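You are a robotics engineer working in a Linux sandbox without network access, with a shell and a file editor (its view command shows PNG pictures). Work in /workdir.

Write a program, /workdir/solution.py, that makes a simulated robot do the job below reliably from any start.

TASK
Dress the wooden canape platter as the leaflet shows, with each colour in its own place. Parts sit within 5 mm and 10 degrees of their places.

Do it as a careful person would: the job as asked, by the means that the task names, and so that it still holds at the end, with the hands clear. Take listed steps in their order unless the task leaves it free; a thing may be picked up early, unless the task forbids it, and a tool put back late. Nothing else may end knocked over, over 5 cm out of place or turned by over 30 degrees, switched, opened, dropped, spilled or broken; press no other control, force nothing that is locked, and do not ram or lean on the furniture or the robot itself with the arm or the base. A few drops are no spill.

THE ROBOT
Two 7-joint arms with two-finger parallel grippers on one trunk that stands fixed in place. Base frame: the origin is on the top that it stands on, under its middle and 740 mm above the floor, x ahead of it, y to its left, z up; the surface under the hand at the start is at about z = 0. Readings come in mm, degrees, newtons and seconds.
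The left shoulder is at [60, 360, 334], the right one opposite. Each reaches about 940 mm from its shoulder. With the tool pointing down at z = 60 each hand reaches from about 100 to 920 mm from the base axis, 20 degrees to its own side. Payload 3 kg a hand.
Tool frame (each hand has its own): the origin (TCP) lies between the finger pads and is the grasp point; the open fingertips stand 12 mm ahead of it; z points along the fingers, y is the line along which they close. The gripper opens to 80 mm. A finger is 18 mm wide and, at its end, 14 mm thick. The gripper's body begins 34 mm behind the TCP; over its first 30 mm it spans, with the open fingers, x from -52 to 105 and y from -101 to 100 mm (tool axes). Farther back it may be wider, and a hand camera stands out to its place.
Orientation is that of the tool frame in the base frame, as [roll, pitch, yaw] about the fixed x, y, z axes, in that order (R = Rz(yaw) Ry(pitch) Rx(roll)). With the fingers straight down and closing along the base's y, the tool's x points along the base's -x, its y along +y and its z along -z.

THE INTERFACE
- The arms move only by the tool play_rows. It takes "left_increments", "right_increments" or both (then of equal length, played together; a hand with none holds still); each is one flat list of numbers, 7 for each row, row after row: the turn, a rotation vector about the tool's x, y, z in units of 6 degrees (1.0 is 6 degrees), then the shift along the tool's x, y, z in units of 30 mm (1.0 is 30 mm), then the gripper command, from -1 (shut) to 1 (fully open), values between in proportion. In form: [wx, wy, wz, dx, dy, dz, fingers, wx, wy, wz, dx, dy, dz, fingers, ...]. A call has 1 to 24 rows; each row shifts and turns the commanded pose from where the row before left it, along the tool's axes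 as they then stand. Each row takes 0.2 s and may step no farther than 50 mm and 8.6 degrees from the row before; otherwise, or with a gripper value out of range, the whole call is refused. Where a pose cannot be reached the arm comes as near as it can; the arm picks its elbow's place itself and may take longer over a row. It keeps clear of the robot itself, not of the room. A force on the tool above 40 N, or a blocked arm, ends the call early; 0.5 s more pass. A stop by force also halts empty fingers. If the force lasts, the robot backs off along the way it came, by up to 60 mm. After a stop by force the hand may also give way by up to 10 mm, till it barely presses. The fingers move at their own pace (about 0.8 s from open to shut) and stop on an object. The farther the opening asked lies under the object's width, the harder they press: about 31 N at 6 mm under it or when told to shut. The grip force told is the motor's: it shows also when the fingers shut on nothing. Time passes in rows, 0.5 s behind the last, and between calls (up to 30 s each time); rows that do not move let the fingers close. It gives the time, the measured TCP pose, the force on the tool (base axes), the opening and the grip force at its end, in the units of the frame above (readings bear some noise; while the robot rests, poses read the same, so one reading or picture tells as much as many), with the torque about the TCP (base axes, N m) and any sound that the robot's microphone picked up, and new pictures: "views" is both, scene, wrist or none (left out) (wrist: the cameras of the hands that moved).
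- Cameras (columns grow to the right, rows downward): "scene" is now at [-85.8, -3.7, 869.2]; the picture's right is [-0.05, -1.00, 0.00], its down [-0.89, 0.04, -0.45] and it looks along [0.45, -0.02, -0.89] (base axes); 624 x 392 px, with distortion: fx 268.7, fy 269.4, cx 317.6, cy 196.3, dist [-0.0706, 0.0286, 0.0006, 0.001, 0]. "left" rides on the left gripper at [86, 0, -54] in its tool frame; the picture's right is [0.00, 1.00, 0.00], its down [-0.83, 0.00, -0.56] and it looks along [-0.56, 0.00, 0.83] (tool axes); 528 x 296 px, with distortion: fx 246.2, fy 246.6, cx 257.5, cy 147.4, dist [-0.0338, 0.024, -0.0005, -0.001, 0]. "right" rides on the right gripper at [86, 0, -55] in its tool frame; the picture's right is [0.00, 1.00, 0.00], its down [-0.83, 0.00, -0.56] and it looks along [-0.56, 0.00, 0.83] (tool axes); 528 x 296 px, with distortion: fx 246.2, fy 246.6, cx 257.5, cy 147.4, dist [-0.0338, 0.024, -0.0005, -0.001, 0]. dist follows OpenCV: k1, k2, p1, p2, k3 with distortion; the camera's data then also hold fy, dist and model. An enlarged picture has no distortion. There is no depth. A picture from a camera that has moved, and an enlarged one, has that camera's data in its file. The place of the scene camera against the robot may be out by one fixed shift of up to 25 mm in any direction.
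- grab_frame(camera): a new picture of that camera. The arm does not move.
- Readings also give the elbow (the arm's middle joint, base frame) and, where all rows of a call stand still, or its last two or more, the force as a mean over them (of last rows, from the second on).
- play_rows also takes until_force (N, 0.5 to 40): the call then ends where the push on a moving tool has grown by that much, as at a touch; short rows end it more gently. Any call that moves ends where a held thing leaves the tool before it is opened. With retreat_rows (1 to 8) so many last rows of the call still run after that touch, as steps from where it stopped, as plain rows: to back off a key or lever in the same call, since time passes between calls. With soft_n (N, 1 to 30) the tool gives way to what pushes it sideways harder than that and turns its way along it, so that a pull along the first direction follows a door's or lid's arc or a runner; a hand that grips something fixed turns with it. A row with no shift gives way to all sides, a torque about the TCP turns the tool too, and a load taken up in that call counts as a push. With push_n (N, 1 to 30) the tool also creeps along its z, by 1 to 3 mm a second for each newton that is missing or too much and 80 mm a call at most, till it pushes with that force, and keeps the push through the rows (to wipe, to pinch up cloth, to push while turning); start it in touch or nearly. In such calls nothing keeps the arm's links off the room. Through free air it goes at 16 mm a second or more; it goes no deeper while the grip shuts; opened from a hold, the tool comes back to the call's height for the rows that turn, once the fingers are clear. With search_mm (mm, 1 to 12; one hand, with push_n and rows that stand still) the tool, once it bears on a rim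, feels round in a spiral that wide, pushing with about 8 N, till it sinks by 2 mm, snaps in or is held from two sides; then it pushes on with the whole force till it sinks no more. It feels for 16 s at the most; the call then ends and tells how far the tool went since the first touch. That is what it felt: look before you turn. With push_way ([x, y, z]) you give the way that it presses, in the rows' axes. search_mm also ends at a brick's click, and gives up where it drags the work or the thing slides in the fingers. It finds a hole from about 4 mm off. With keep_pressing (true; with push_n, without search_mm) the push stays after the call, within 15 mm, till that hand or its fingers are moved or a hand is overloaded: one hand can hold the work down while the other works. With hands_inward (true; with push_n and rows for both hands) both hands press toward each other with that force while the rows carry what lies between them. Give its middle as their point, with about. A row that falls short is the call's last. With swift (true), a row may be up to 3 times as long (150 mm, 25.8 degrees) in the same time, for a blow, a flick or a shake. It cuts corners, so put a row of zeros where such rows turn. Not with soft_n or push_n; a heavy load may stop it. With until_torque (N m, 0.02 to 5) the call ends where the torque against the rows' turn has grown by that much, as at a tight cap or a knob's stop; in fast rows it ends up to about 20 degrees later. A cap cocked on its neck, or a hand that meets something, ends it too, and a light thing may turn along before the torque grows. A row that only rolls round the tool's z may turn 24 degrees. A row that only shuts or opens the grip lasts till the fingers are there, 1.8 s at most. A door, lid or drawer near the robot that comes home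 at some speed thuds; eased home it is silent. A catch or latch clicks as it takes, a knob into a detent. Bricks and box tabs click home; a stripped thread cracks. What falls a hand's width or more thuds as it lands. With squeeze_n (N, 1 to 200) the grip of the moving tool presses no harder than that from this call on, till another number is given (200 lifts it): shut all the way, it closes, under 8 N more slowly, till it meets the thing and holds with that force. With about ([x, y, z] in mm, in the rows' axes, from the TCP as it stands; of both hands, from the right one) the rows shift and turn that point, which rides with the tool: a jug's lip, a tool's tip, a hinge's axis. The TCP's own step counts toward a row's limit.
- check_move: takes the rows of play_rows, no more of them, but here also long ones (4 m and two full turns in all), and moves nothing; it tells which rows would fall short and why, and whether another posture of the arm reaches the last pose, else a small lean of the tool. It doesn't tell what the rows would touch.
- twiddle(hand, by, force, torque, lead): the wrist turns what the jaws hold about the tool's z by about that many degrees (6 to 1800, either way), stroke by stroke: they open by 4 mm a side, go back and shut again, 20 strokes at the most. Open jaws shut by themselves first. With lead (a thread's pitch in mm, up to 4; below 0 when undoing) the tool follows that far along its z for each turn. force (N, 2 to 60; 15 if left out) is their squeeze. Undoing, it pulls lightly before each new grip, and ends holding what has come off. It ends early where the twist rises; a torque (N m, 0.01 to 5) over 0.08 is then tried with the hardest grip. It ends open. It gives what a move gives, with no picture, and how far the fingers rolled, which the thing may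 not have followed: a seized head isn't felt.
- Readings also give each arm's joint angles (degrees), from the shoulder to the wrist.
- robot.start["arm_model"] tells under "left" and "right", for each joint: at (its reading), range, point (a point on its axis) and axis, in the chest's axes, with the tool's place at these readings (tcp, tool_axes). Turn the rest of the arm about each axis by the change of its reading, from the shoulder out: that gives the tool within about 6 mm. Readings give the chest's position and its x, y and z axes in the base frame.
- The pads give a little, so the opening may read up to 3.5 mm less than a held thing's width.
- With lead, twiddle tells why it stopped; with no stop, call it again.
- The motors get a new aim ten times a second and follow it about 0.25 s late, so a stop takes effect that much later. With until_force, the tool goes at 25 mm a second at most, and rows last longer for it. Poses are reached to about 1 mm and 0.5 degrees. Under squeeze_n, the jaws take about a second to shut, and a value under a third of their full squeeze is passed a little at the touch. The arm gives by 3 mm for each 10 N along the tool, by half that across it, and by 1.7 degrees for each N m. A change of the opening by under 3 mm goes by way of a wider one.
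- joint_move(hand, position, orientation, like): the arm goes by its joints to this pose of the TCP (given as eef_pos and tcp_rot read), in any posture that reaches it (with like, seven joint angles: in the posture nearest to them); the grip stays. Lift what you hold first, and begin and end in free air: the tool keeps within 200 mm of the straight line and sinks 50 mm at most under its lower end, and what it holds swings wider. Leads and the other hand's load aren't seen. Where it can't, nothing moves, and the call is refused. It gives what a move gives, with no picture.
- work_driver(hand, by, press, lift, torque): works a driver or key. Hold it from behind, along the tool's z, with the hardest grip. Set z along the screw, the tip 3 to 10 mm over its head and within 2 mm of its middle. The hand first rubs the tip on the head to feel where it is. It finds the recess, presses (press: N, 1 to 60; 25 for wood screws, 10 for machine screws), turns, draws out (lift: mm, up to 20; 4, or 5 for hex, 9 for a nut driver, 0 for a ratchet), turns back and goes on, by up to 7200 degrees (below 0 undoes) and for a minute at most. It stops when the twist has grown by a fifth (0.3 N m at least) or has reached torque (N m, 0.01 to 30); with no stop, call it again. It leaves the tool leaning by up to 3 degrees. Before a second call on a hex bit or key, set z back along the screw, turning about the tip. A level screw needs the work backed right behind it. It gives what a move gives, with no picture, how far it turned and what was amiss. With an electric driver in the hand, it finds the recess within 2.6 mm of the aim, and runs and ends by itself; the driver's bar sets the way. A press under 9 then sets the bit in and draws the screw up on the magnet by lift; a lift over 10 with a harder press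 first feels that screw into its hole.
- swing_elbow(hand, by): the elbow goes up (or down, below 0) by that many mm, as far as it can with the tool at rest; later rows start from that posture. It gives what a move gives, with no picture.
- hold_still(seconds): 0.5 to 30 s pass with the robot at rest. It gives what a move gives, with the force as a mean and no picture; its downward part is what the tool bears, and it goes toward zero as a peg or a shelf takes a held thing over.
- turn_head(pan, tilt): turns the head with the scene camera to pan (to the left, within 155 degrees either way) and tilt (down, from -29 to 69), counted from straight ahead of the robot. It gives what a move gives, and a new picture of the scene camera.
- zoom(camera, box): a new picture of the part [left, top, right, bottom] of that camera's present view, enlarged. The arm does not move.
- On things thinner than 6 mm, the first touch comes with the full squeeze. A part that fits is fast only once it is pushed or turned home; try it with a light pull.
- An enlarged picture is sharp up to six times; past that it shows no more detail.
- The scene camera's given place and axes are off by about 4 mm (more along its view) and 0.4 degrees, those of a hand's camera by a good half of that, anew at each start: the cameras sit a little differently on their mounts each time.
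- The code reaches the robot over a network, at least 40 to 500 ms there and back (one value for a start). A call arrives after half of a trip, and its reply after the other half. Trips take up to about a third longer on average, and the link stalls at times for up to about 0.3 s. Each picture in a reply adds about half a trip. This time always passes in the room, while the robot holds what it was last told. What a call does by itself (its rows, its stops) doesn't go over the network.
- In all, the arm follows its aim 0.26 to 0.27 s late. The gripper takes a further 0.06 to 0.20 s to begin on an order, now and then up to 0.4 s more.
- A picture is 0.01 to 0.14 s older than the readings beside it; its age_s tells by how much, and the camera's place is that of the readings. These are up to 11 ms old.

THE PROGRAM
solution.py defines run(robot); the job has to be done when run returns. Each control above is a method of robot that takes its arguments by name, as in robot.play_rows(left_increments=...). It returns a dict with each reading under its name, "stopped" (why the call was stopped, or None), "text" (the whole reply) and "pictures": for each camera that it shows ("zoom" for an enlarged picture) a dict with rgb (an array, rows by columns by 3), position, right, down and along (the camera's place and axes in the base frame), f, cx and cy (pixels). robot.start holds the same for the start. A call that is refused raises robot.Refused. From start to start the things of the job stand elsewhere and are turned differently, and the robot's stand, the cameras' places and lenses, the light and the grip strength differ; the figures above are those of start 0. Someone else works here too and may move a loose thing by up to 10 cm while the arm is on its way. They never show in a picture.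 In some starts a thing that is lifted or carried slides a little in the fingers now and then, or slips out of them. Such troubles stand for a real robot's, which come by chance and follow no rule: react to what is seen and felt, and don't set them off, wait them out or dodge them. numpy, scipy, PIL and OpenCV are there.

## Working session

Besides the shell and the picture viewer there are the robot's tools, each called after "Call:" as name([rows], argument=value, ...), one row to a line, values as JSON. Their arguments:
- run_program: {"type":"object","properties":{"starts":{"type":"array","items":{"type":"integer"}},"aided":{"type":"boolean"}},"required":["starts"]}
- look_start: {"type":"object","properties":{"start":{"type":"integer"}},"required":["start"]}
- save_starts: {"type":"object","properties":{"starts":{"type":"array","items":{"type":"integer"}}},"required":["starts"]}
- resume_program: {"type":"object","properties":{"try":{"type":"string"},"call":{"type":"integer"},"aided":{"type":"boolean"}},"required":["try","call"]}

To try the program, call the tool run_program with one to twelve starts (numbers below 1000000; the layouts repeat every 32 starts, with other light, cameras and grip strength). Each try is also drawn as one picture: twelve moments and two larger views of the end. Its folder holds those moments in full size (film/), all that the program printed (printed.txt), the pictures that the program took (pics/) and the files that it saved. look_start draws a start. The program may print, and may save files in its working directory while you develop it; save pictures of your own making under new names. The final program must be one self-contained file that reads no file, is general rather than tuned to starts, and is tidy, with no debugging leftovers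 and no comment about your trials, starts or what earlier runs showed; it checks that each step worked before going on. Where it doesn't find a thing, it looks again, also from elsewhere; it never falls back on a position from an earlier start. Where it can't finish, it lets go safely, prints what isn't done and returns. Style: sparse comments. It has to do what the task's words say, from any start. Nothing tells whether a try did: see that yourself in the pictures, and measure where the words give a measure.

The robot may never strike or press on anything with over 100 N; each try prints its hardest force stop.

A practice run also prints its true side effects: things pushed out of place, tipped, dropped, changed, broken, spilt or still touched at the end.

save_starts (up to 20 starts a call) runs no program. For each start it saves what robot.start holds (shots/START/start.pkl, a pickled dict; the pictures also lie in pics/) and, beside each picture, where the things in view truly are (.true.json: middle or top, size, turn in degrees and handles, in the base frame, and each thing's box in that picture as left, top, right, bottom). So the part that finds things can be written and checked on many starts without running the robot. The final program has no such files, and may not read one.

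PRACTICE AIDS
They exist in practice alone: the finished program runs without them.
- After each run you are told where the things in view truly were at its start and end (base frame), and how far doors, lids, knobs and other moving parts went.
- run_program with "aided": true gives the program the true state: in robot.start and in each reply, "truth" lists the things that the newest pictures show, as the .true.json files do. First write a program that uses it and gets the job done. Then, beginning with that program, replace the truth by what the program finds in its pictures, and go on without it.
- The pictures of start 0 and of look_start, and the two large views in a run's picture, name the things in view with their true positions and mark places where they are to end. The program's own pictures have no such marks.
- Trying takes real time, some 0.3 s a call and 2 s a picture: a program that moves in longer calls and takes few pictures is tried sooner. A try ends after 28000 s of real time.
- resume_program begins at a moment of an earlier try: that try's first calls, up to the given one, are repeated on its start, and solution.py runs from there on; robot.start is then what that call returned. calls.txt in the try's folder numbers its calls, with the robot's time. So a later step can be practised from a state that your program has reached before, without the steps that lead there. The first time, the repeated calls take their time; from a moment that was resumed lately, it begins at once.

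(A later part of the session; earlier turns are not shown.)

```bash
cd /workdir; cat src/d_view.py; cat tmp/dev.py; cat tmp/lib0.py; cat solution.py
```

```text
# ---------------------------------------------------------------- pictures

def ramp(value, low, high):
    return np.clip((value - low) / (high - low), 0, 1)


def tints(rgb):
    """Red less green, green less blue, and brightness; shade changes the first two little."""
    r, g, b = np.moveaxis(rgb.astype(np.float32), -1, 0)
    return np.stack([r - g, g - b, (r + g + b) / 3], -1)


def table_tint(rgb, guess=None):
    a, b, light = cv2.blur(tints(rgb), (3, 3)).reshape(-1, 3).T
    usable = (light > 65) & (light < 190)
    if guess is None:
        warm = usable & (a > 5) & (b > 0.8 * a) & (a + b > np.percentile((a + b)[usable], 55))
        guess = np.array([np.median(a[warm]), np.median(b[warm])])
    near = usable & (np.hypot(a - guess[0], b - guess[1]) < 8)
    return np.array([np.median(a[near]), np.median(b[near])]) if near.mean() > 0.05 else guess


class View:
    """A hand camera's picture; mount is the camera's shift and turn from its stated place."""

    def __init__(self, picture, tool, opening, tint, mount):
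        self.focal = np.array([picture["f"], picture.get("fy", picture["f"])])
        self.middle = np.array([picture["cx"], picture["cy"]])
        self.lens = picture.get("dist", np.zeros(5))
        self.stated = picture["position"], np.stack([picture[k] for k in ("right", "down", "along")], 1)
        self.tool = tool
        self.mount(mount)
        self.colour = cv2.GaussianBlur(tints(picture["rgb"]), (0, 0), 0.6)
        self.colour[..., :2] -= table_tint(picture["rgb"], tint)
        self.open = np.ones(self.colour.shape[:2], np.float32)
        for finger in np.split(fingers(opening), 2):
            self.hide(finger[:, :3] @ tool[1].T + tool[0], finger[:, 3] + 2)

    def mount(self, offset):
        position, axes = self.stated
        self.position = position + axes @ offset[:3]
        self.axes = axes @ Rotation.from_rotvec(offset[3:], degrees=True).as_matrix()

    def project(self, points):
        local = (points - self.position) @ self.axes
        depth = np.maximum(local[..., 2], 1e-3)
        x, y = np.clip(local[..., 0] / depth, -3, 3), np.clip(local[..., 1] / depth, -3, 3)
        k1, k2, p1, p2, k3 = self.lens
        r = x * x + y * y
        grow = 1 + r * (k1 + r * (k2 + r * k3))
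        bent = [x * grow + 2 * p1 * x * y + p2 * (r + 2 * x * x), y * grow + p1 * (r + 2 * y * y) + 2 * p2 * x * y]
        return np.stack(bent, -1) * self.focal + self.middle

    def hide(self, centres, radii):
        """Mark the hull of these balls as hiding what is behind it."""
        rim = np.array([heading(a) for a in range(0, 360, 45)]) @ self.axes.T
        pixels = self.project((centres[:, None] + rim * radii[:, None, None]).reshape(-1, 3))
        cv2.fillConvexPoly(self.open, cv2.convexHull(pixels.round().astype(np.int32)), 0)

    def at(self, image, points):
        return read(image, self.project(points))

    def sees(self, points):
        return self.at(self.open, points) > 0.99


def read(image, pixels):
    """Values between pixel centres; zero outside the picture."""
    flat = pixels.reshape(-1, 2).astype(np.float32)
    rows = np.resize(flat, (len(flat) // 1024 + 1, 1024, 2))
    values = cv2.remap(image, rows, None, cv2.INTER_LINEAR).reshape(-1, *image.shape[2:])
    return values[:len(flat)].reshape(*pixels.shape[:-1], *image.shape[2:])


def likeness(kind, colour):
    """How well each colour fits a kind of thing, from 0 to 1."""
    a, b, light = np.moveaxis(colour, -1, 0)
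    if kind == "table":
        return ramp(np.hypot(a, b + 0.4 * np.maximum(65 - light, 0)), 12, 8) * ramp(light, 35, 50)
    if kind == "platter":
        return ramp(a - b, 6, 12) * ramp(a - b, 50, 40) * ramp(light, 125, 95) * ramp(b, 8, 0)
    if kind == "pastry":
        return ramp(a + b + 0.3 * np.maximum(70 - light, 0), 12, 24) * ramp(b - 0.6 * a, -6, 2) * ramp(a, -10, -2)
    if kind == "avocado":
        return ramp(b, 22, 32) * ramp(a, -10, -22)
    if kind == "salmon":
        return ramp(a - b, 22, 32) * ramp(b, -32, -24) * ramp(a / (light + 30), 0.55, 0.45) * ramp(light, 60, 75)
    if kind == "cucumber":
        return ramp(b - a, 16, 26) * ramp(b, 36, 28) * ramp(a, -14, -22)
    if kind == "beetroot":
        return ramp(a - b, 38, 48) * ramp(b, -28, -36) * ramp(a, 0, 8)
    if kind == "tomato":
        return ramp(a / (light + 30), 0.3, 0.45) * ramp(b, -38, -30) * ramp(b, 16, 6)
    if kind == "mozzarella":
        return ramp(a + b, -10, -18) * ramp(np.abs(a - b), 22, 14) * ramp(light, 70, 110)
    raise ValueError(kind)


def ground(low, high, step, z):
    xs, ys = (np.arange(low[k], high[k], step) for k in (0, 1))
    return lattice(xs, ys, [z]).reshape(len(xs), len(ys), 3)


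def find_edges(view, points, tangents, inward, span, kind=None):
    """Search across a model's outline for the picture's edge: its pixel, normal and strength.

    inward holds points on the thing's side. With a kind, only an edge with that colour inside counts;
    without one, only an edge that is dark inside.
    """
    pixels = view.project(points)
    normals = unit(view.project(points + 0.5 * tangents) - pixels)[:, ::-1] * [1, -1]
    normals *= np.sign(((pixels - view.project(inward)) * normals).sum(1))[:, None]
    steps = np.arange(-span - 2, span + 2.01, 0.5)
    lines = pixels[:, None] + steps[:, None] * normals[:, None]
    colour = read(view.colour, lines)
    slope = ndimage.gaussian_filter1d(colour, 1.2, axis=1, order=1) * 2
    if kind is None:
        strength = 60 * slope[..., 2] / (colour[..., 2] + 20)
    else:
        like = likeness(kind, colour)
        weights = [1, 1, 0.8 if kind == "mozzarella" else 0.15]
        inner, outer = np.roll(like, 3, 1), np.roll(like, -4, 1)
        strength = np.linalg.norm(slope * weights, axis=2) * inner * (1 - (0.5 if kind == "mozzarella" else 0.9) * outer)
    strength *= read(view.open, lines) > 0.99
    peak = (strength * (1 - 0.4 * (steps / (span + 2)) ** 2))[:, 4:-4].argmax(1) + 4
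    before, best, after = (strength[np.arange(len(peak)), peak + k] for k in (-1, 0, 1))
    shift = np.clip(0.5 * (before - after) / np.minimum(before + after - 2 * best, -1e-6), -1, 1)
    return pixels + (steps[peak] + 0.5 * shift)[:, None] * normals, normals, best


def fit_outline(views, outline, start, slack, spans, place=None):
    """Fit a model to edges. Gives its numbers and, for each view, the share of its outline that was met.

    outline(numbers, view) lists (points, tangents, inward points, kind); slack is how far each number
    is expected to stray; place(numbers) is called first, for numbers that move the cameras.
    """
    numbers = np.array(start, float)

    def model(x):
        if place:
            place(x)
        return [(view, piece) for view in views for piece in outline(x, view)]

    def misses(x):
        each = [((view.project(piece[0]) - pixels) * normals).sum(1) * good
                for (view, piece), (pixels, normals, good) in zip(model(x), found)]
        return np.concatenate(each)

    for span in spans:
        found, seen, owner = [], [], []
        for view, (points, tangents, inward, kind) in model(numbers):
            pixels, normals, strength = find_edges(view, points, tangents, inward, span, kind)
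            facing = np.abs(tangents).sum(1) > 0
            seen.append(facing & view.sees(points))
            found.append((pixels, normals, seen[-1] & (strength > 2.5)))
            owner += [views.index(view)] * len(points)
        soft = 0.3 + 0.12 * span

        def costs(x):
            miss = misses(x)
            return np.r_[np.sign(miss) * soft * np.sqrt(np.log1p((miss / soft) ** 2)), (x - start) / slack]

        numbers = least_squares(costs, numbers, x_scale=slack, diff_step=None, max_nfev=12, xtol=1e-3, ftol=1e-4).x
    met = np.concatenate([good for _, _, good in found]) & (np.abs(misses(numbers)) < 1.3)
    seen, owner = np.concatenate(seen), np.array(owner)
    share = [met[owner == k].sum() / max(seen[owner == k].sum(), 0.4 * (owner == k).sum()) for k in range(len(views))]
    return numbers, np.array(share)
import glob, pickle, sys, time
for _f in sorted(glob.glob('/workdir/src/[a-y]_*.py')): exec(compile(open(_f).read(),_f,'exec'))
from PIL import Image
np.set_printoptions(precision=2,suppress=True,linewidth=200)
def mkview(e,h,tint=None,mount=np.zeros(6)):
    r=e['r']; tool=(np.array(r[h+'_eef_pos']),Rotation.from_euler('xyz',r[h+'_tcp_rot'],degrees=True).as_matrix())
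    v=View(e['pic'],tool,r[h+'_opening'],tint,mount); v.rgb=e['pic']['rgb']; return v
def sheet(ims,cols,name='/workdir/tmp/g.png'):
    h=max(i.shape[0] for i in ims); w=max(i.shape[1] for i in ims); W=np.zeros((h*((len(ims)+cols-1)//cols),w*cols,3),np.uint8)
    for k,i in enumerate(ims): W[h*(k//cols):h*(k//cols)+i.shape[0],w*(k%cols):w*(k%cols)+i.shape[1]]=i if i.ndim==3 else i[...,None]
    Image.fromarray(W).save(name)
import numpy as np, pickle, time
from PIL import Image
from scipy.spatial.transform import Rotation as Rot
def pose(r,h): return np.array(r[h+'_eef_pos']), Rot.from_euler('xyz',r[h+'_tcp_rot'],degrees=True).as_matrix()
def eul(R): return [float(v) for v in Rot.from_matrix(R).as_euler('xyz',degrees=True)]
def rows(p0,R0,p1,R1,g,step=40,turn=8):
    w=Rot.from_matrix(R0.T@R1).as_rotvec()
    n=int(max(1,np.ceil(np.linalg.norm(p1-p0)/step),np.ceil(np.degrees(np.linalg.norm(w))/turn)))
    out=[];R=R0
    for i in range(n):
        out+= list(np.degrees(w/n)/6)+list(R.T@(p1-p0)/n/30)+[g]
        R=R@Rot.from_rotvec(w/n).as_matrix()
    return [float(v) for v in out]
def project(p,X):
    d=np.asarray(X,float)-p['position']; z=d@p['along']; x=d@p['right']/z; y=d@p['down']/z
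    if 'dist' in p:
        k1,k2,p1,p2,k3=p['dist']; r=x*x+y*y; s=1+k1*r+k2*r*r
        x,y=x*s+2*p1*x*y+p2*(r+2*x*x), y*s+p1*(r+2*y*y)+2*p2*x*y
    return np.stack([p['cx']+p['f']*x,p['cy']+p.get('fy',p['f'])*y],-1)
DOWN=np.diag([-1.,1,-1])
def Rz(a): return Rot.from_euler('z',a,degrees=True).as_matrix()
def Ry(a): return Rot.from_euler('y',a,degrees=True).as_matrix()
def Rx(a): return Rot.from_euler('x',a,degrees=True).as_matrix()
class X:
    def __init__(s,robot): s.robot=robot; s.r=robot.start; s.out={}
    def mv(s,h,p,R,g=1,step=40,q=True,**k):
        p0,R0=pose(s.r,h); rw=rows(p0,R0,np.array(p,float),R,g,step)
        for i in range(0,len(rw),168):
            s.r=r=s.robot.play_rows(**{h+'_increments':rw[i:i+168]},**k)
        p1,R1=pose(r,h)
        if q: print('mv',h,np.round(p1-p,1),np.round(np.degrees(Rot.from_matrix(R.T@R1).as_rotvec()),2),r[h+'_joint angles'],r['stopped'],r['clock'])
    def jm(s,h,p,R,q=True,**k):
        try: s.r=r=s.robot.joint_move(hand=h,position=[float(v) for v in p],orientation=eul(R),**k)
        except s.robot.Refused as e: print('refused',e); return False
        p1,R1=pose(r,h)
        if q: print('jm',h,np.round(p1-p,1),np.round(np.degrees(Rot.from_matrix(R.T@R1).as_rotvec()),2),r[h+'_joint angles'],r['stopped'],r['clock'])
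        return True
    def shot(s,name,cam,box=None):
        r=s.robot.grab_frame(camera=cam) if box is None else s.robot.zoom(camera=cam,box=[int(v) for v in box])
        p=r['pictures'][cam if box is None else 'zoom']
        s.out[name]=dict(pic=p,r={k:v for k,v in s.r.items() if k!='pictures'},truth=r.get('truth')); return p
    def save(s): pickle.dump(s.out,open('out.pkl','wb'))
import cv2
def ray(p,uv):
    uv=np.asarray(uv,float); x=(uv[...,0]-p['cx'])/p['f']; y=(uv[...,1]-p['cy'])/p.get('fy',p['f'])
    if 'dist' in p:
        k1,k2,p1,p2,k3=p['dist']; x0,y0=x,y
        for _ in range(10):
            r=x*x+y*y; s=1+k1*r+k2*r*r
            x,y=(x0-2*p1*x*y-p2*(r+2*x*x))/s,(y0-p1*(r+2*y*y)-2*p2*x*y)/s
    return p['along']+x[...,None]*p['right']+y[...,None]*p['down']
def onz(p,uv,z=0):
    d=ray(p,uv); return p['position']+d*((z-p['position'][2])/d[...,2])[...,None]
def tri(*obs):
    A=np.zeros((3,3)); b=np.zeros(3)
    for p,uv in obs:
        d=ray(p,uv); d/=np.linalg.norm(d); M=np.eye(3)-np.outer(d,d); A+=M; b+=M@p['position']
    return np.linalg.solve(A,b)
def ortho(p,x0,x1,y0,y1,z,s):
    xs=np.arange(x1,x0,-s); ys=np.arange(y1,y0,-s)
    G=np.stack([*np.meshgrid(xs,ys,indexing='ij'),np.full((len(xs),len(ys)),z)],-1)
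    uv=project(p,G).astype(np.float32)
    return cv2.remap(p['rgb'],uv[...,0],uv[...,1],cv2.INTER_CUBIC)
import numpy as np, pickle, time
from PIL import Image
from scipy.spatial.transform import Rotation as Rot
def pose(r,h): return np.array(r[h+'_eef_pos']), Rot.from_euler('xyz',r[h+'_tcp_rot'],degrees=True).as_matrix()
def eul(R): return [float(v) for v in Rot.from_matrix(R).as_euler('xyz',degrees=True)]
def rows(p0,R0,p1,R1,g,step=40,turn=8):
    w=Rot.from_matrix(R0.T@R1).as_rotvec()
    n=int(max(1,np.ceil(np.linalg.norm(p1-p0)/step),np.ceil(np.degrees(np.linalg.norm(w))/turn)))
    out=[];R=R0
    for i in range(n):
        out+= list(np.degrees(w/n)/6)+list(R.T@(p1-p0)/n/30)+[g]
        R=R@Rot.from_rotvec(w/n).as_matrix()
    return [float(v) for v in out]
def project(p,X):
    d=np.asarray(X,float)-p['position']; z=d@p['along']; x=d@p['right']/z; y=d@p['down']/z
    if 'dist' in p:
        k1,k2,p1,p2,k3=p['dist']; r=x*x+y*y; s=1+k1*r+k2*r*r
        x,y=x*s+2*p1*x*y+p2*(r+2*x*x), y*s+p1*(r+2*y*y)+2*p2*x*y
    return np.stack([p['cx']+p['f']*x,p['cy']+p.get('fy',p['f'])*y],-1)
DOWN=np.diag([-1.,1,-1])
def Rz(a): return Rot.from_euler('z',a,degrees=True).as_matrix()
def Ry(a): return Rot.from_euler('y',a,degrees=True).as_matrix()
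def Rx(a): return Rot.from_euler('x',a,degrees=True).as_matrix()
class X:
    def __init__(s,robot): s.robot=robot; s.r=robot.start; s.out={}
    def mv(s,h,p,R,g=1,step=40,q=True,**k):
        p0,R0=pose(s.r,h); rw=rows(p0,R0,np.array(p,float),R,g,step)
        for i in range(0,len(rw),168):
            s.r=r=s.robot.play_rows(**{h+'_increments':rw[i:i+168]},**k)
        p1,R1=pose(r,h)
        if q: print('mv',h,np.round(p1-p,1),np.round(np.degrees(Rot.from_matrix(R.T@R1).as_rotvec()),2),r[h+'_joint angles'],r['stopped'],r['clock'])
    def jm(s,h,p,R,q=True,**k):
        try: s.r=r=s.robot.joint_move(hand=h,position=[float(v) for v in p],orientation=eul(R),**k)
        except s.robot.Refused as e: print('refused',e); return False
        p1,R1=pose(r,h)
        if q: print('jm',h,np.round(p1-p,1),np.round(np.degrees(Rot.from_matrix(R.T@R1).as_rotvec()),2),r[h+'_joint angles'],r['stopped'],r['clock'])
        return True
    def shot(s,name,cam,box=None):
        r=s.robot.grab_frame(camera=cam) if box is None else s.robot.zoom(camera=cam,box=[int(v) for v in box])
        p=r['pictures'][cam if box is None else 'zoom']
        s.out[name]=dict(pic=p,r={k:v for k,v in s.r.items() if k!='pictures'},truth=r.get('truth')); return p
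    def save(s): pickle.dump(s.out,open('out.pkl','wb'))
import cv2
def ray(p,uv):
    uv=np.asarray(uv,float); x=(uv[...,0]-p['cx'])/p['f']; y=(uv[...,1]-p['cy'])/p.get('fy',p['f'])
    if 'dist' in p:
        k1,k2,p1,p2,k3=p['dist']; x0,y0=x,y
        for _ in range(10):
            r=x*x+y*y; s=1+k1*r+k2*r*r
            x,y=(x0-2*p1*x*y-p2*(r+2*x*x))/s,(y0-p1*(r+2*y*y)-2*p2*x*y)/s
    return p['along']+x[...,None]*p['right']+y[...,None]*p['down']
def onz(p,uv,z=0):
    d=ray(p,uv); return p['position']+d*((z-p['position'][2])/d[...,2])[...,None]
def tri(*obs):
    A=np.zeros((3,3)); b=np.zeros(3)
    for p,uv in obs:
        d=ray(p,uv); d/=np.linalg.norm(d); M=np.eye(3)-np.outer(d,d); A+=M; b+=M@p['position']
    return np.linalg.solve(A,b)
def ortho(p,x0,x1,y0,y1,z,s):
    xs=np.arange(x1,x0,-s); ys=np.arange(y1,y0,-s)
    G=np.stack([*np.meshgrid(xs,ys,indexing='ij'),np.full((len(xs),len(ys)),z)],-1)
    uv=project(p,G).astype(np.float32)
    return cv2.remap(p['rgb'],uv[...,0],uv[...,1],cv2.INTER_CUBIC)
def run(robot):
    x=X(robot)
    for h in('left','right'):
        p,R=pose(x.r,h); x.mv(h,[p[0],p[1],480],R,q=False)
    for h,s in(('left',1),('right',-1)):
        x.jm(h,[330,360*s,600],Ry(15)@DOWN,like=[0,-28,0,105,0,120,0],q=False)
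    print(x.r['left_joint angles'],x.r['right_joint angles'])
    sc=x.shot('scene','scene'); x.shot('left','left'); x.shot('right','right')
    T=x.out['scene']['truth']; c=[t for t in T if 'platter' in t['name']][0]['centre']
    def tile(name,P):
        uv=project(sc,P); lo=np.clip(uv.min(0),0,[624,392]); hi=np.clip(uv.max(0),0,[624,392]); x.shot(name,'scene',[*lo,*hi])
    for i,(a,b) in enumerate(((-40,380),(320,780))):
        for j,(u,v) in enumerate(((-560,40),(-40,560))):
            tile(f't{i}{j}',[[xx,c[1]+yy,0] for xx in(a,b) for yy in(u,v)])
    tile('leaf',[[xx,c[1]+yy,zz] for xx,zz in((470,0),(720,290)) for yy in(-280,280)])
    x.out['start']={k:v for k,v in robot.start.items() if k!='pictures'}
    x.save()
```

View /workdir/start0/pics/000_scene.png

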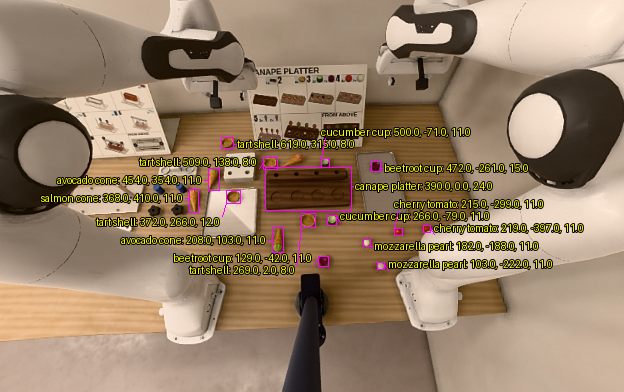

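```bash
cd /workdir; cat tmp/show2.py; cat tmp/lay.py; ls shots/0 shots/0/pics runs/009_start0; cat shots/0/pics/*scene.true.json | head -c 2500
```

```text
import sys,pickle
from PIL import Image, ImageDraw
cols,sc,*names=sys.argv[1:]
cols=int(cols); sc=float(sc); C={}
def get(n):
    f,k=n.split(':')
    if f not in C: C[f]=pickle.load(open(f'/workdir/runs/{f}/out.pkl','rb'))
    return Image.fromarray(C[f][k]['pic']['rgb'])
ims=[get(n) for n in names]
ims=[i.resize((int(i.width*sc),int(i.height*sc)),Image.BICUBIC) for i in ims]
w=max(i.width for i in ims); h=max(i.height for i in ims)
W=Image.new('RGB',(w*cols,h*((len(ims)+cols-1)//cols)))
for k,(i,n) in enumerate(zip(ims,names)):
    ImageDraw.Draw(i).text((3,3),n,fill='cyan'); W.paste(i,(w*(k%cols),h*(k//cols)))
W.save('/workdir/tmp/g.png')
import json, numpy as np
from PIL import Image, ImageDraw
col={'tart shell':'orange','beetroot cup':'purple','cucumber cup':'green','cherry tomato':'red','mozzarella pearl':'gray','salmon cone':'salmon','avocado cone':'lime'}
W=Image.new('RGB',(8*240,4*220),'white'); D=ImageDraw.Draw(W)
for s in range(32):
    t=json.load(open(f'shots/{s}/pics/000_scene.true.json'))['things']
    ox,oy=240*(s%8),220*(s//8)
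    P=lambda x,y:(ox+90-y*0.13,oy+160-x*0.13*1)
    D.rectangle([ox,oy,ox+239,oy+219],outline='black'); D.text((ox+3,oy+3),str(s),fill='black')
    for y in (360,-360):
        u,v=P(60,y); D.ellipse([u-9,v-9,u+9,v+9],outline='blue')
    for x in t:
        c=x['centre']
        if 'platter' in x['name']:
            a=np.radians(x['yaw']); ex=np.array([np.cos(a),np.sin(a)]); ey=np.array([-ex[1],ex[0]])
            D.polygon([P(*(c[:2]+150*i*ex+70*j*ey)) for i,j in((1,1),(1,-1),(-1,-1),(-1,1))],outline='brown')
        else:
            u,v=P(*c[:2]); D.ellipse([u-3,v-3,u+3,v+3],fill=col.get(x['name'],'black'))
    odd=[(x['name'],x['centre'],x['tilt'],x['foot_top_z']) for x in t if 'platter' not in x['name'] and (('cone' in x['name'] and (x['tilt']!=80 or x['centre'][2] not in (11,))) or ('cone' not in x['name'] and x['tilt']!=0))]
    print(s,len(t),odd)
W.save('tmp/lay.png')
runs/009_start0:
calls.txt
film
film.png
out.pkl
pics
printed.txt
solution.py

shots/0:
pics
start.pkl

shots/0/pics:
000_left.json
000_left.png
000_left.true.json
000_right.json
000_right.png
000_right.true.json
000_scene.json
000_scene.png
000_scene.true.json
{"time_s": 0.0, "things": [{"name": "canape platter", "centre": [390.0, 0.0, 24.0], "size": [300.0, 140.0, 48.0], "yaw": -90.0, "tilt": 0, "foot_top_z": [0.0, 48.0], "box": [265, 167, 351, 210]}, {"name": "tart shell", "centre": [372.0, 266.0, 12.0], "size": [50.0, 50.0, 16.0], "yaw": 42.0, "tilt": 0, "foot_top_z": [4.0, 20.0], "box": [226, 190, 240, 203]}, {"name": "beetroot cup", "centre": [129.0, -42.0, 11.0], "size": [29.0, 29.0, 22.0], "yaw": 10.0, "tilt": 0, "foot_top_z": [0.0, 22.0], "box": [318, 256, 328, 266]}, {"name": "mozzarella pearl", "centre": [103.0, -222.0, 11.0], "size": [23.0, 23.0, 22.0], "yaw": -133.0, "tilt": 0, "foot_top_z":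 [0.0, 22.0], "box": [377, 262, 384, 269]}, {"name": "salmon cone", "centre": [368.0, 410.0, 11.0], "size": [32.0, 32.0, 90.0], "yaw": 97.0, "tilt": 80, "foot_top_z": [-16.0, 38.0], "box": [189, 189, 198, 212]}, {"name": "tart shell", "centre": [269.0, 2.0, 8.0], "size": [50.0, 50.0, 16.0], "yaw": -27.0, "tilt": 0, "foot_top_z": [0.0, 16.0], "box": [301, 213, 315, 227]}, {"name": "cucumber cup", "centre": [266.0, -79.0, 11.0], "size": [29.0, 29.0, 22.0], "yaw": -154.0, "tilt": 0, "foot_top_z": [0.0, 22.0], "box": [327, 215, 336, 225]}, {"name": "cherry tomato", "centre": [219.0, -397.0, 11.0], "size": [23.0, 23.0, 22.0], "yaw": -155.0, "tilt": 0, "foot_top_z": [0.0, 22.0], "box": [423, 225, 430, 232]}, {"name": "avocado cone", "centre": [454.0, 354.0, 11.0], "size": [32.0, 32.0, 90.0], "yaw": 75.0, "tilt": 80, "foot_top_z": [-16.0, 38.0], "box": [208, 168, 219, 190]}, {"name": "tart shell", "centre": [619.0, 315.0, 8.0], "size": [50.0, 50.0, 16.0], "yaw": -90.0, "tilt": 0, "foot_top_z": [0.0, 16.0], "box": [221, 137, 233, 148]}, {"name": "beetroot cup", "centre": [472.0, -261.0, 15.0], "size": [29.0, 29.0, 22.0], "yaw": 165.0, "tilt": 0, "foot_top_z": [4.0, 26.0], "box": [371, 161, 380, 171]}, {"name": "mozzarella pearl", "centre": [182.0, -188.0, 11.0], "size": [23.0, 23.0, 22.0], "yaw": 2.0, "tilt": 0, "foot_top_z": [0.0, 22.0], "box": [363, 239, 370, 246]}, {"name": "avocado cone", "centre": [208.0, 103.0, 11.0], "size": [32.0, 32.0, 90.0], "yaw": -89.0, "tilt": 80, "foot_top_z": [-16.0, 38.0], "box": [272, 227, 283, 252]}, {"name": "tart shell", "centre": [509.0, 138.0, 8.0], "size": [50.0, 50.0, 16.0], "yaw": -20.0, "tilt": 0, "foot_top_z": [0.0, 16.0], "box": [263, 157, 277, 169]}, {"name": "cucumber cup", "centre": [500.0, -71.0, 11.0], "size": [29.0, 29.0, 22.0],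 "yaw": -124.0, "tilt": 0, "foot_top_z": [0.
```

View /workdir/tmp/lay.png

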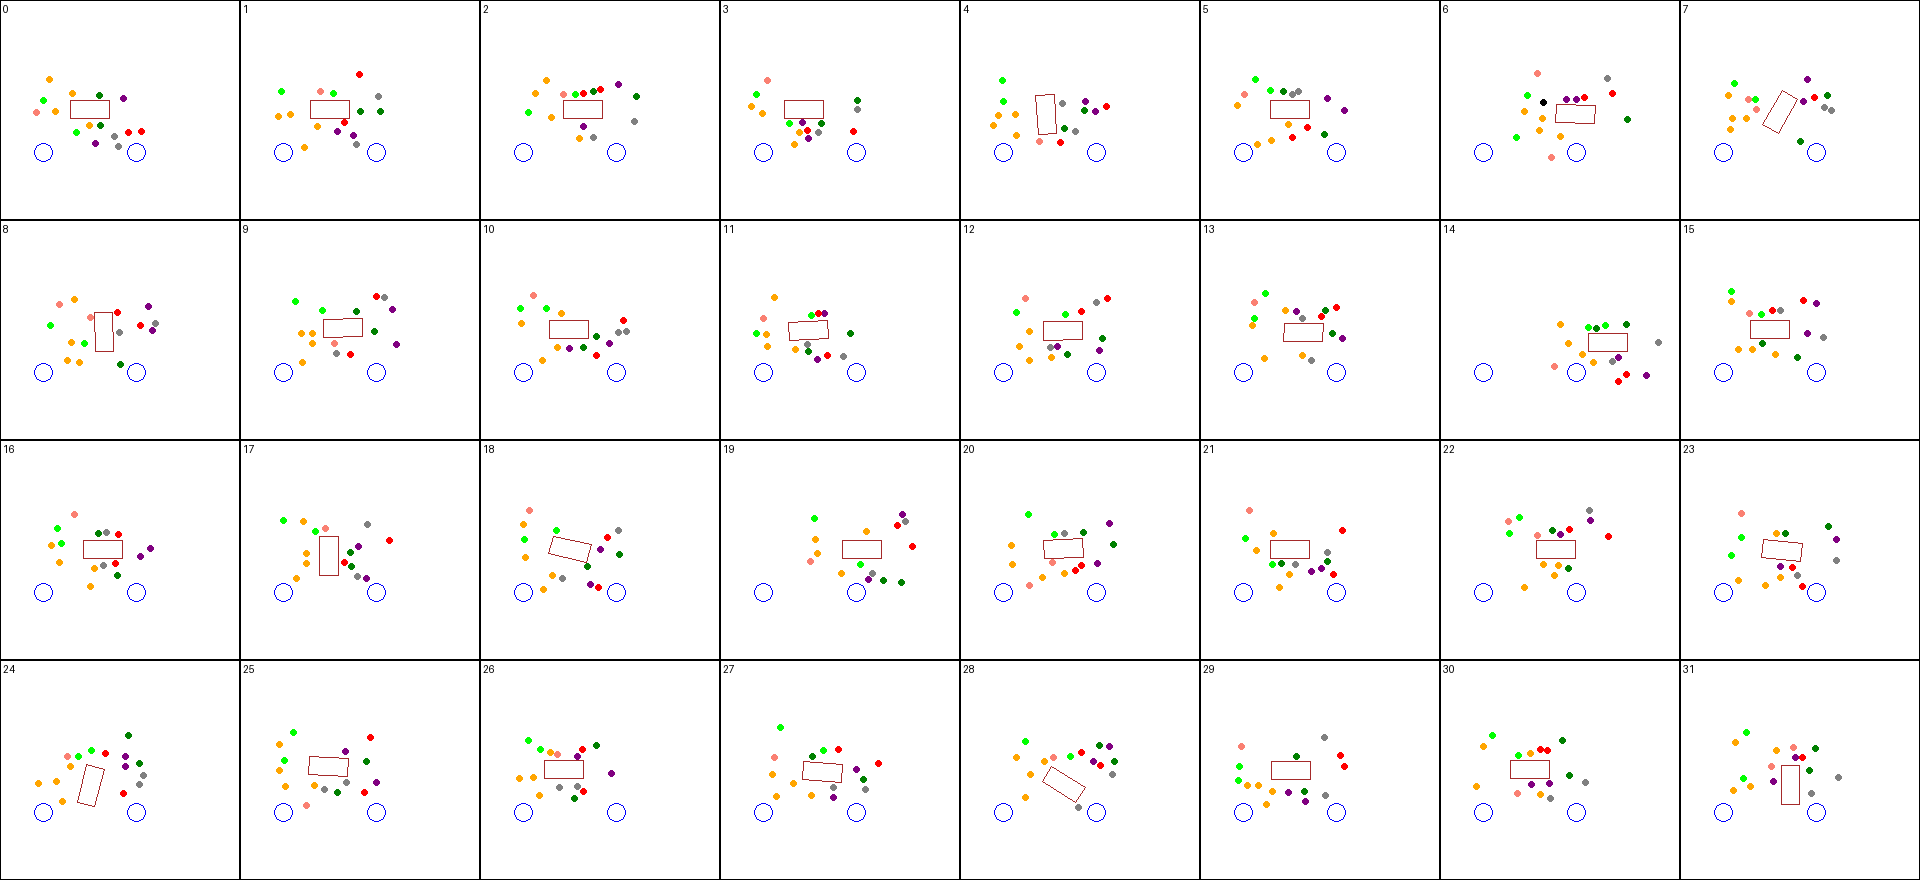

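```bash
cd /workdir; python tmp/show2.py 3 1 009_start0:left 009_start0:right 009_start0:scene 009_start7:left 009_start7:right 009_start7:scene 009_start14:left 009_start14:right 009_start14:scene; python -c "
import pickle
o=pickle.load(open('runs/008_start5/out.pkl','rb')); print(list(o))
o=pickle.load(open('runs/006_start5/out.pkl','rb')); print(list(o))
o=pickle.load(open('runs/007_start5/out.pkl','rb')); print(list(o))
s=pickle.load(open('shots/0/start.pkl','rb')); print(s['arm_model']['left']['range'], s['arm_model']['left']['at']);print(s['arm_model']['right']['range']); print([k for k in s])"
```

```text
['tarts0', 'tarts', 'tartt0', 'tartt', 'beets0', 'beets', 'beett0', 'beett', 'toms0', 'toms', 'tomt0', 'tomt', 'tartg', 'tarth', 'tartp', 'cupg', 'cuph', 'cupp', 'tomg', 'tomh', 'tomp', 'cones0', 'cones', 'conet0', 'conet']
['scene', 'parkL', 'parkR', 'sideL', 'sideL2', 'back', 'other', 'other2', 'plat0', 'plat1', 'plat2', 'plat3', 'plat4', 'plat5']Traceback (most recent call last):
  File "<string>", line 5, in <module>
    o=pickle.load(open('runs/007_start5/out.pkl','rb')); print(list(o))
                  ~~~~^^^^^^^^^^^^^^^^^^^^^^^^^^^^^^^^
FileNotFoundError: [Errno 2] No such file or directory: 'runs/007_start5/out.pkl'
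```

View /workdir/tmp/g.png

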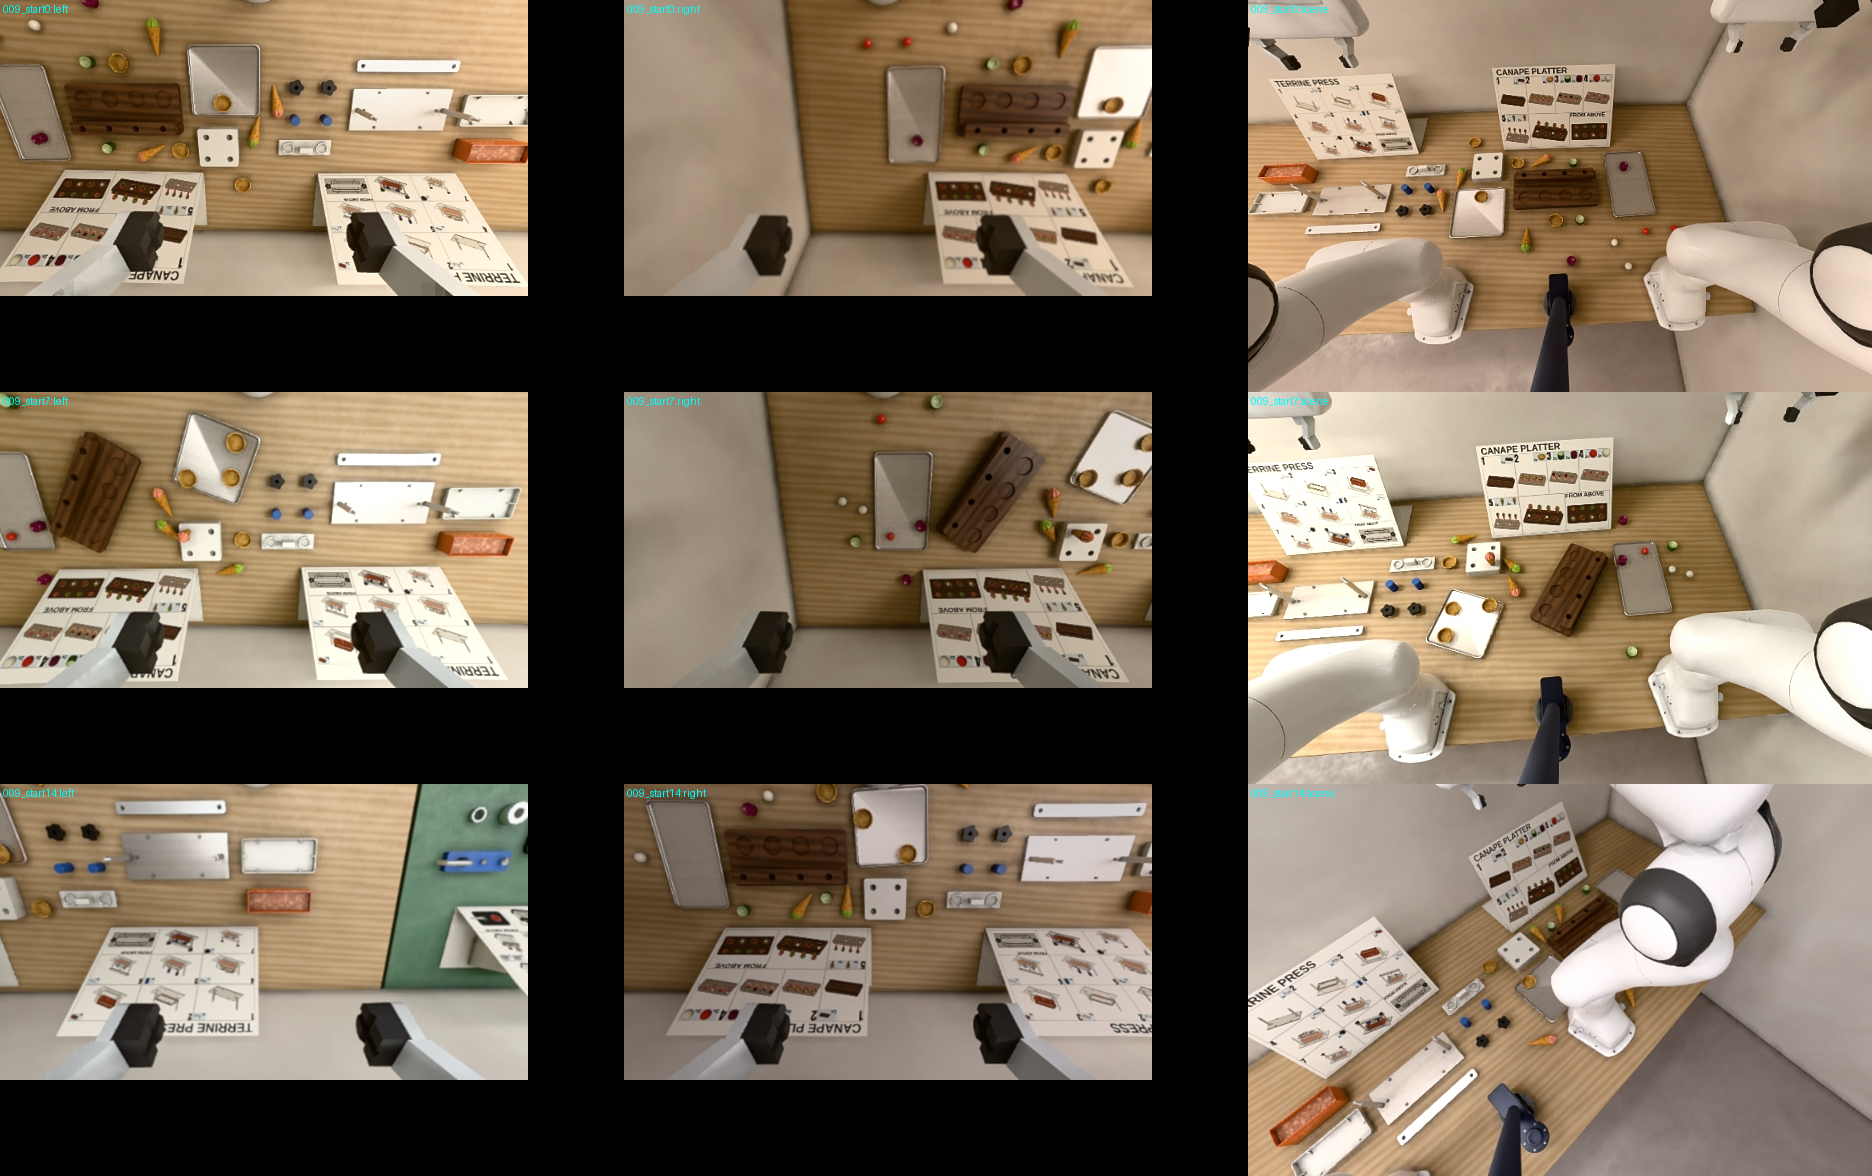

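```bash
cd /workdir; python tmp/show2.py 3 1.15 008_start5:tartt0 008_start5:tartg 008_start5:tarth 008_start5:tartp 008_start5:cupg 008_start5:cuph 008_start5:tomg 008_start5:conet0 008_start5:conet 006_start5:plat0 006_start5:plat2 006_start5:plat4; python -c "
import pickle
s=pickle.load(open('shots/0/start.pkl','rb')); print(s['arm_model']['left']['range'], s['arm_model']['left']['at']);print(s['arm_model']['right']['range']); print([k for k in s])"; cat runs/008_start5/printed.txt | head -50
```

```text
[[-164.0, 164.0], [-99.0, 99.0], [-164.0, 164.0], [6.0, 174.0], [-164.0, 164.0], [-33.0, 179.0], [-209.0, 119.0]] [10.25, -1.87, 4.76, 126.67, 0.19, 55.2, 14.91]
[[-164.0, 164.0], [-99.0, 99.0], [-164.0, 164.0], [6.0, 174.0], [-164.0, 164.0], [-33.0, 179.0], [-209.0, 119.0]]
['stopped', 'text', 'clock', 'left_eef_pos', 'left_tcp_rot', 'left_ft_force', 'left_wrist_torque', 'left_opening', 'left_grasp_force', 'left_joint angles', 'left_elbow', 'right_eef_pos', 'right_tcp_rot', 'right_ft_force', 'right_wrist_torque', 'right_opening', 'right_grasp_force', 'right_joint angles', 'right_elbow', 'chest position', 'chest axes', 'head pan, tilt', 'pictures', 'arm_model']
grip 62.1 0.0 [0.0, -0.9, 0.0] 50.4
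mv right [-0.5 -0.9 -1.1] [ 0.1 -0.3 -0.2] [-4.1, 42.7, 52.0, 141.1, -76.0, 33.3, 22.2] None 53.8
grip 49.3 8.4 [-0.5, 0.3, 0.4] 56.0
grip 49.3 8.4 [1.0, 0.1, -0.7] 58.8
grip 49.3 8.4 [0.1, 0.1, 0.6] 61.7
mv right [0.7 0.9 8.4] [0.1 0.2 0.1] [-17.3, 28.6, 44.6, 149.1, -64.5, 22.0, 56.5] stopped in row 13 (right hand): the force on the tool changed by as much as was asked; the commanded pose now lies on the row's line, as far along as the tool got 68.0
[360.7, -107.1, 32.4] [0.1, 0.8, -0.1] 
grip 61.9 0.1 [0.3, 0.5, -0.1] 69.4
[('tart shell', [361.0, -107.0, 23.0], 0, [15.0, 31.0])]
refused it found no way there; nothing moved
grip 41.8 0.0 [-0.7, 0.1, 0.1] 77.4
mv right [ 105.3 -106.2  225.5] [-4.00e-02  9.00e-02  4.76e+01] [-44.6, -74.9, 48.0, 173.7, 46.8, 79.2, -52.3] None 82.2
grip 0.0 0.1 [-0.2, 0.8, 0.4] 85.8
grip 0.0 0.0 [-0.3, 0.2, 0.0] 88.2
grip 0.0 0.0 [0.4, -0.1, 0.3] 92.2
mv right [ 0.8 -1.5  1.3] [-0.2 -0.1 -0.2] [29.9, 18.1, 6.4, 155.0, -14.2, 7.2, 19.9] stopped in row 20 (right hand): the force on the tool changed by as much as was asked; the commanded pose now lies on the row's line, as far along as the tool got 100.2
[360.8, -109.5, 31.3] [-0.3, 0.1, 0.7] 
grip 2.5 0.1 [0.9, 0.5, 0.1] 106.2
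[]
grip 2.3 0.2 [0.2, -0.2, 0.5] 121.5
mv right [ 0.9 -0.2 22.2] [ 0.1  0.3 -0. ] [-24.7, -67.8, 108.1, 163.3, 100.5, 63.6, -66.8] stopped in row 3 (right hand): the force on the tool changed by as much as was asked; the commanded pose now lies on the row's line, as far along as the tool got 124.2
grip 0.0 30.5 [0.3, 0.2, 1.6] 125.6
grip 0.0 30.2 [-0.7, -1.0, -0.1] 128.4
grip 0.0 30.6 [-0.2, -0.4, 0.0] 131.2
mv right [-1.8 -1.6 -0.8] [-0.3  0.  -0.1] [-61.0, -43.1, 115.8, 148.8, 78.9, 39.0, -43.3] None 138.8
[358.2, -109.6, 44.2] [0.1, 0.7, 0.4] 
grip 35.1 0.2 [-0.3, 0.2, -0.2] 140.4
[]
```

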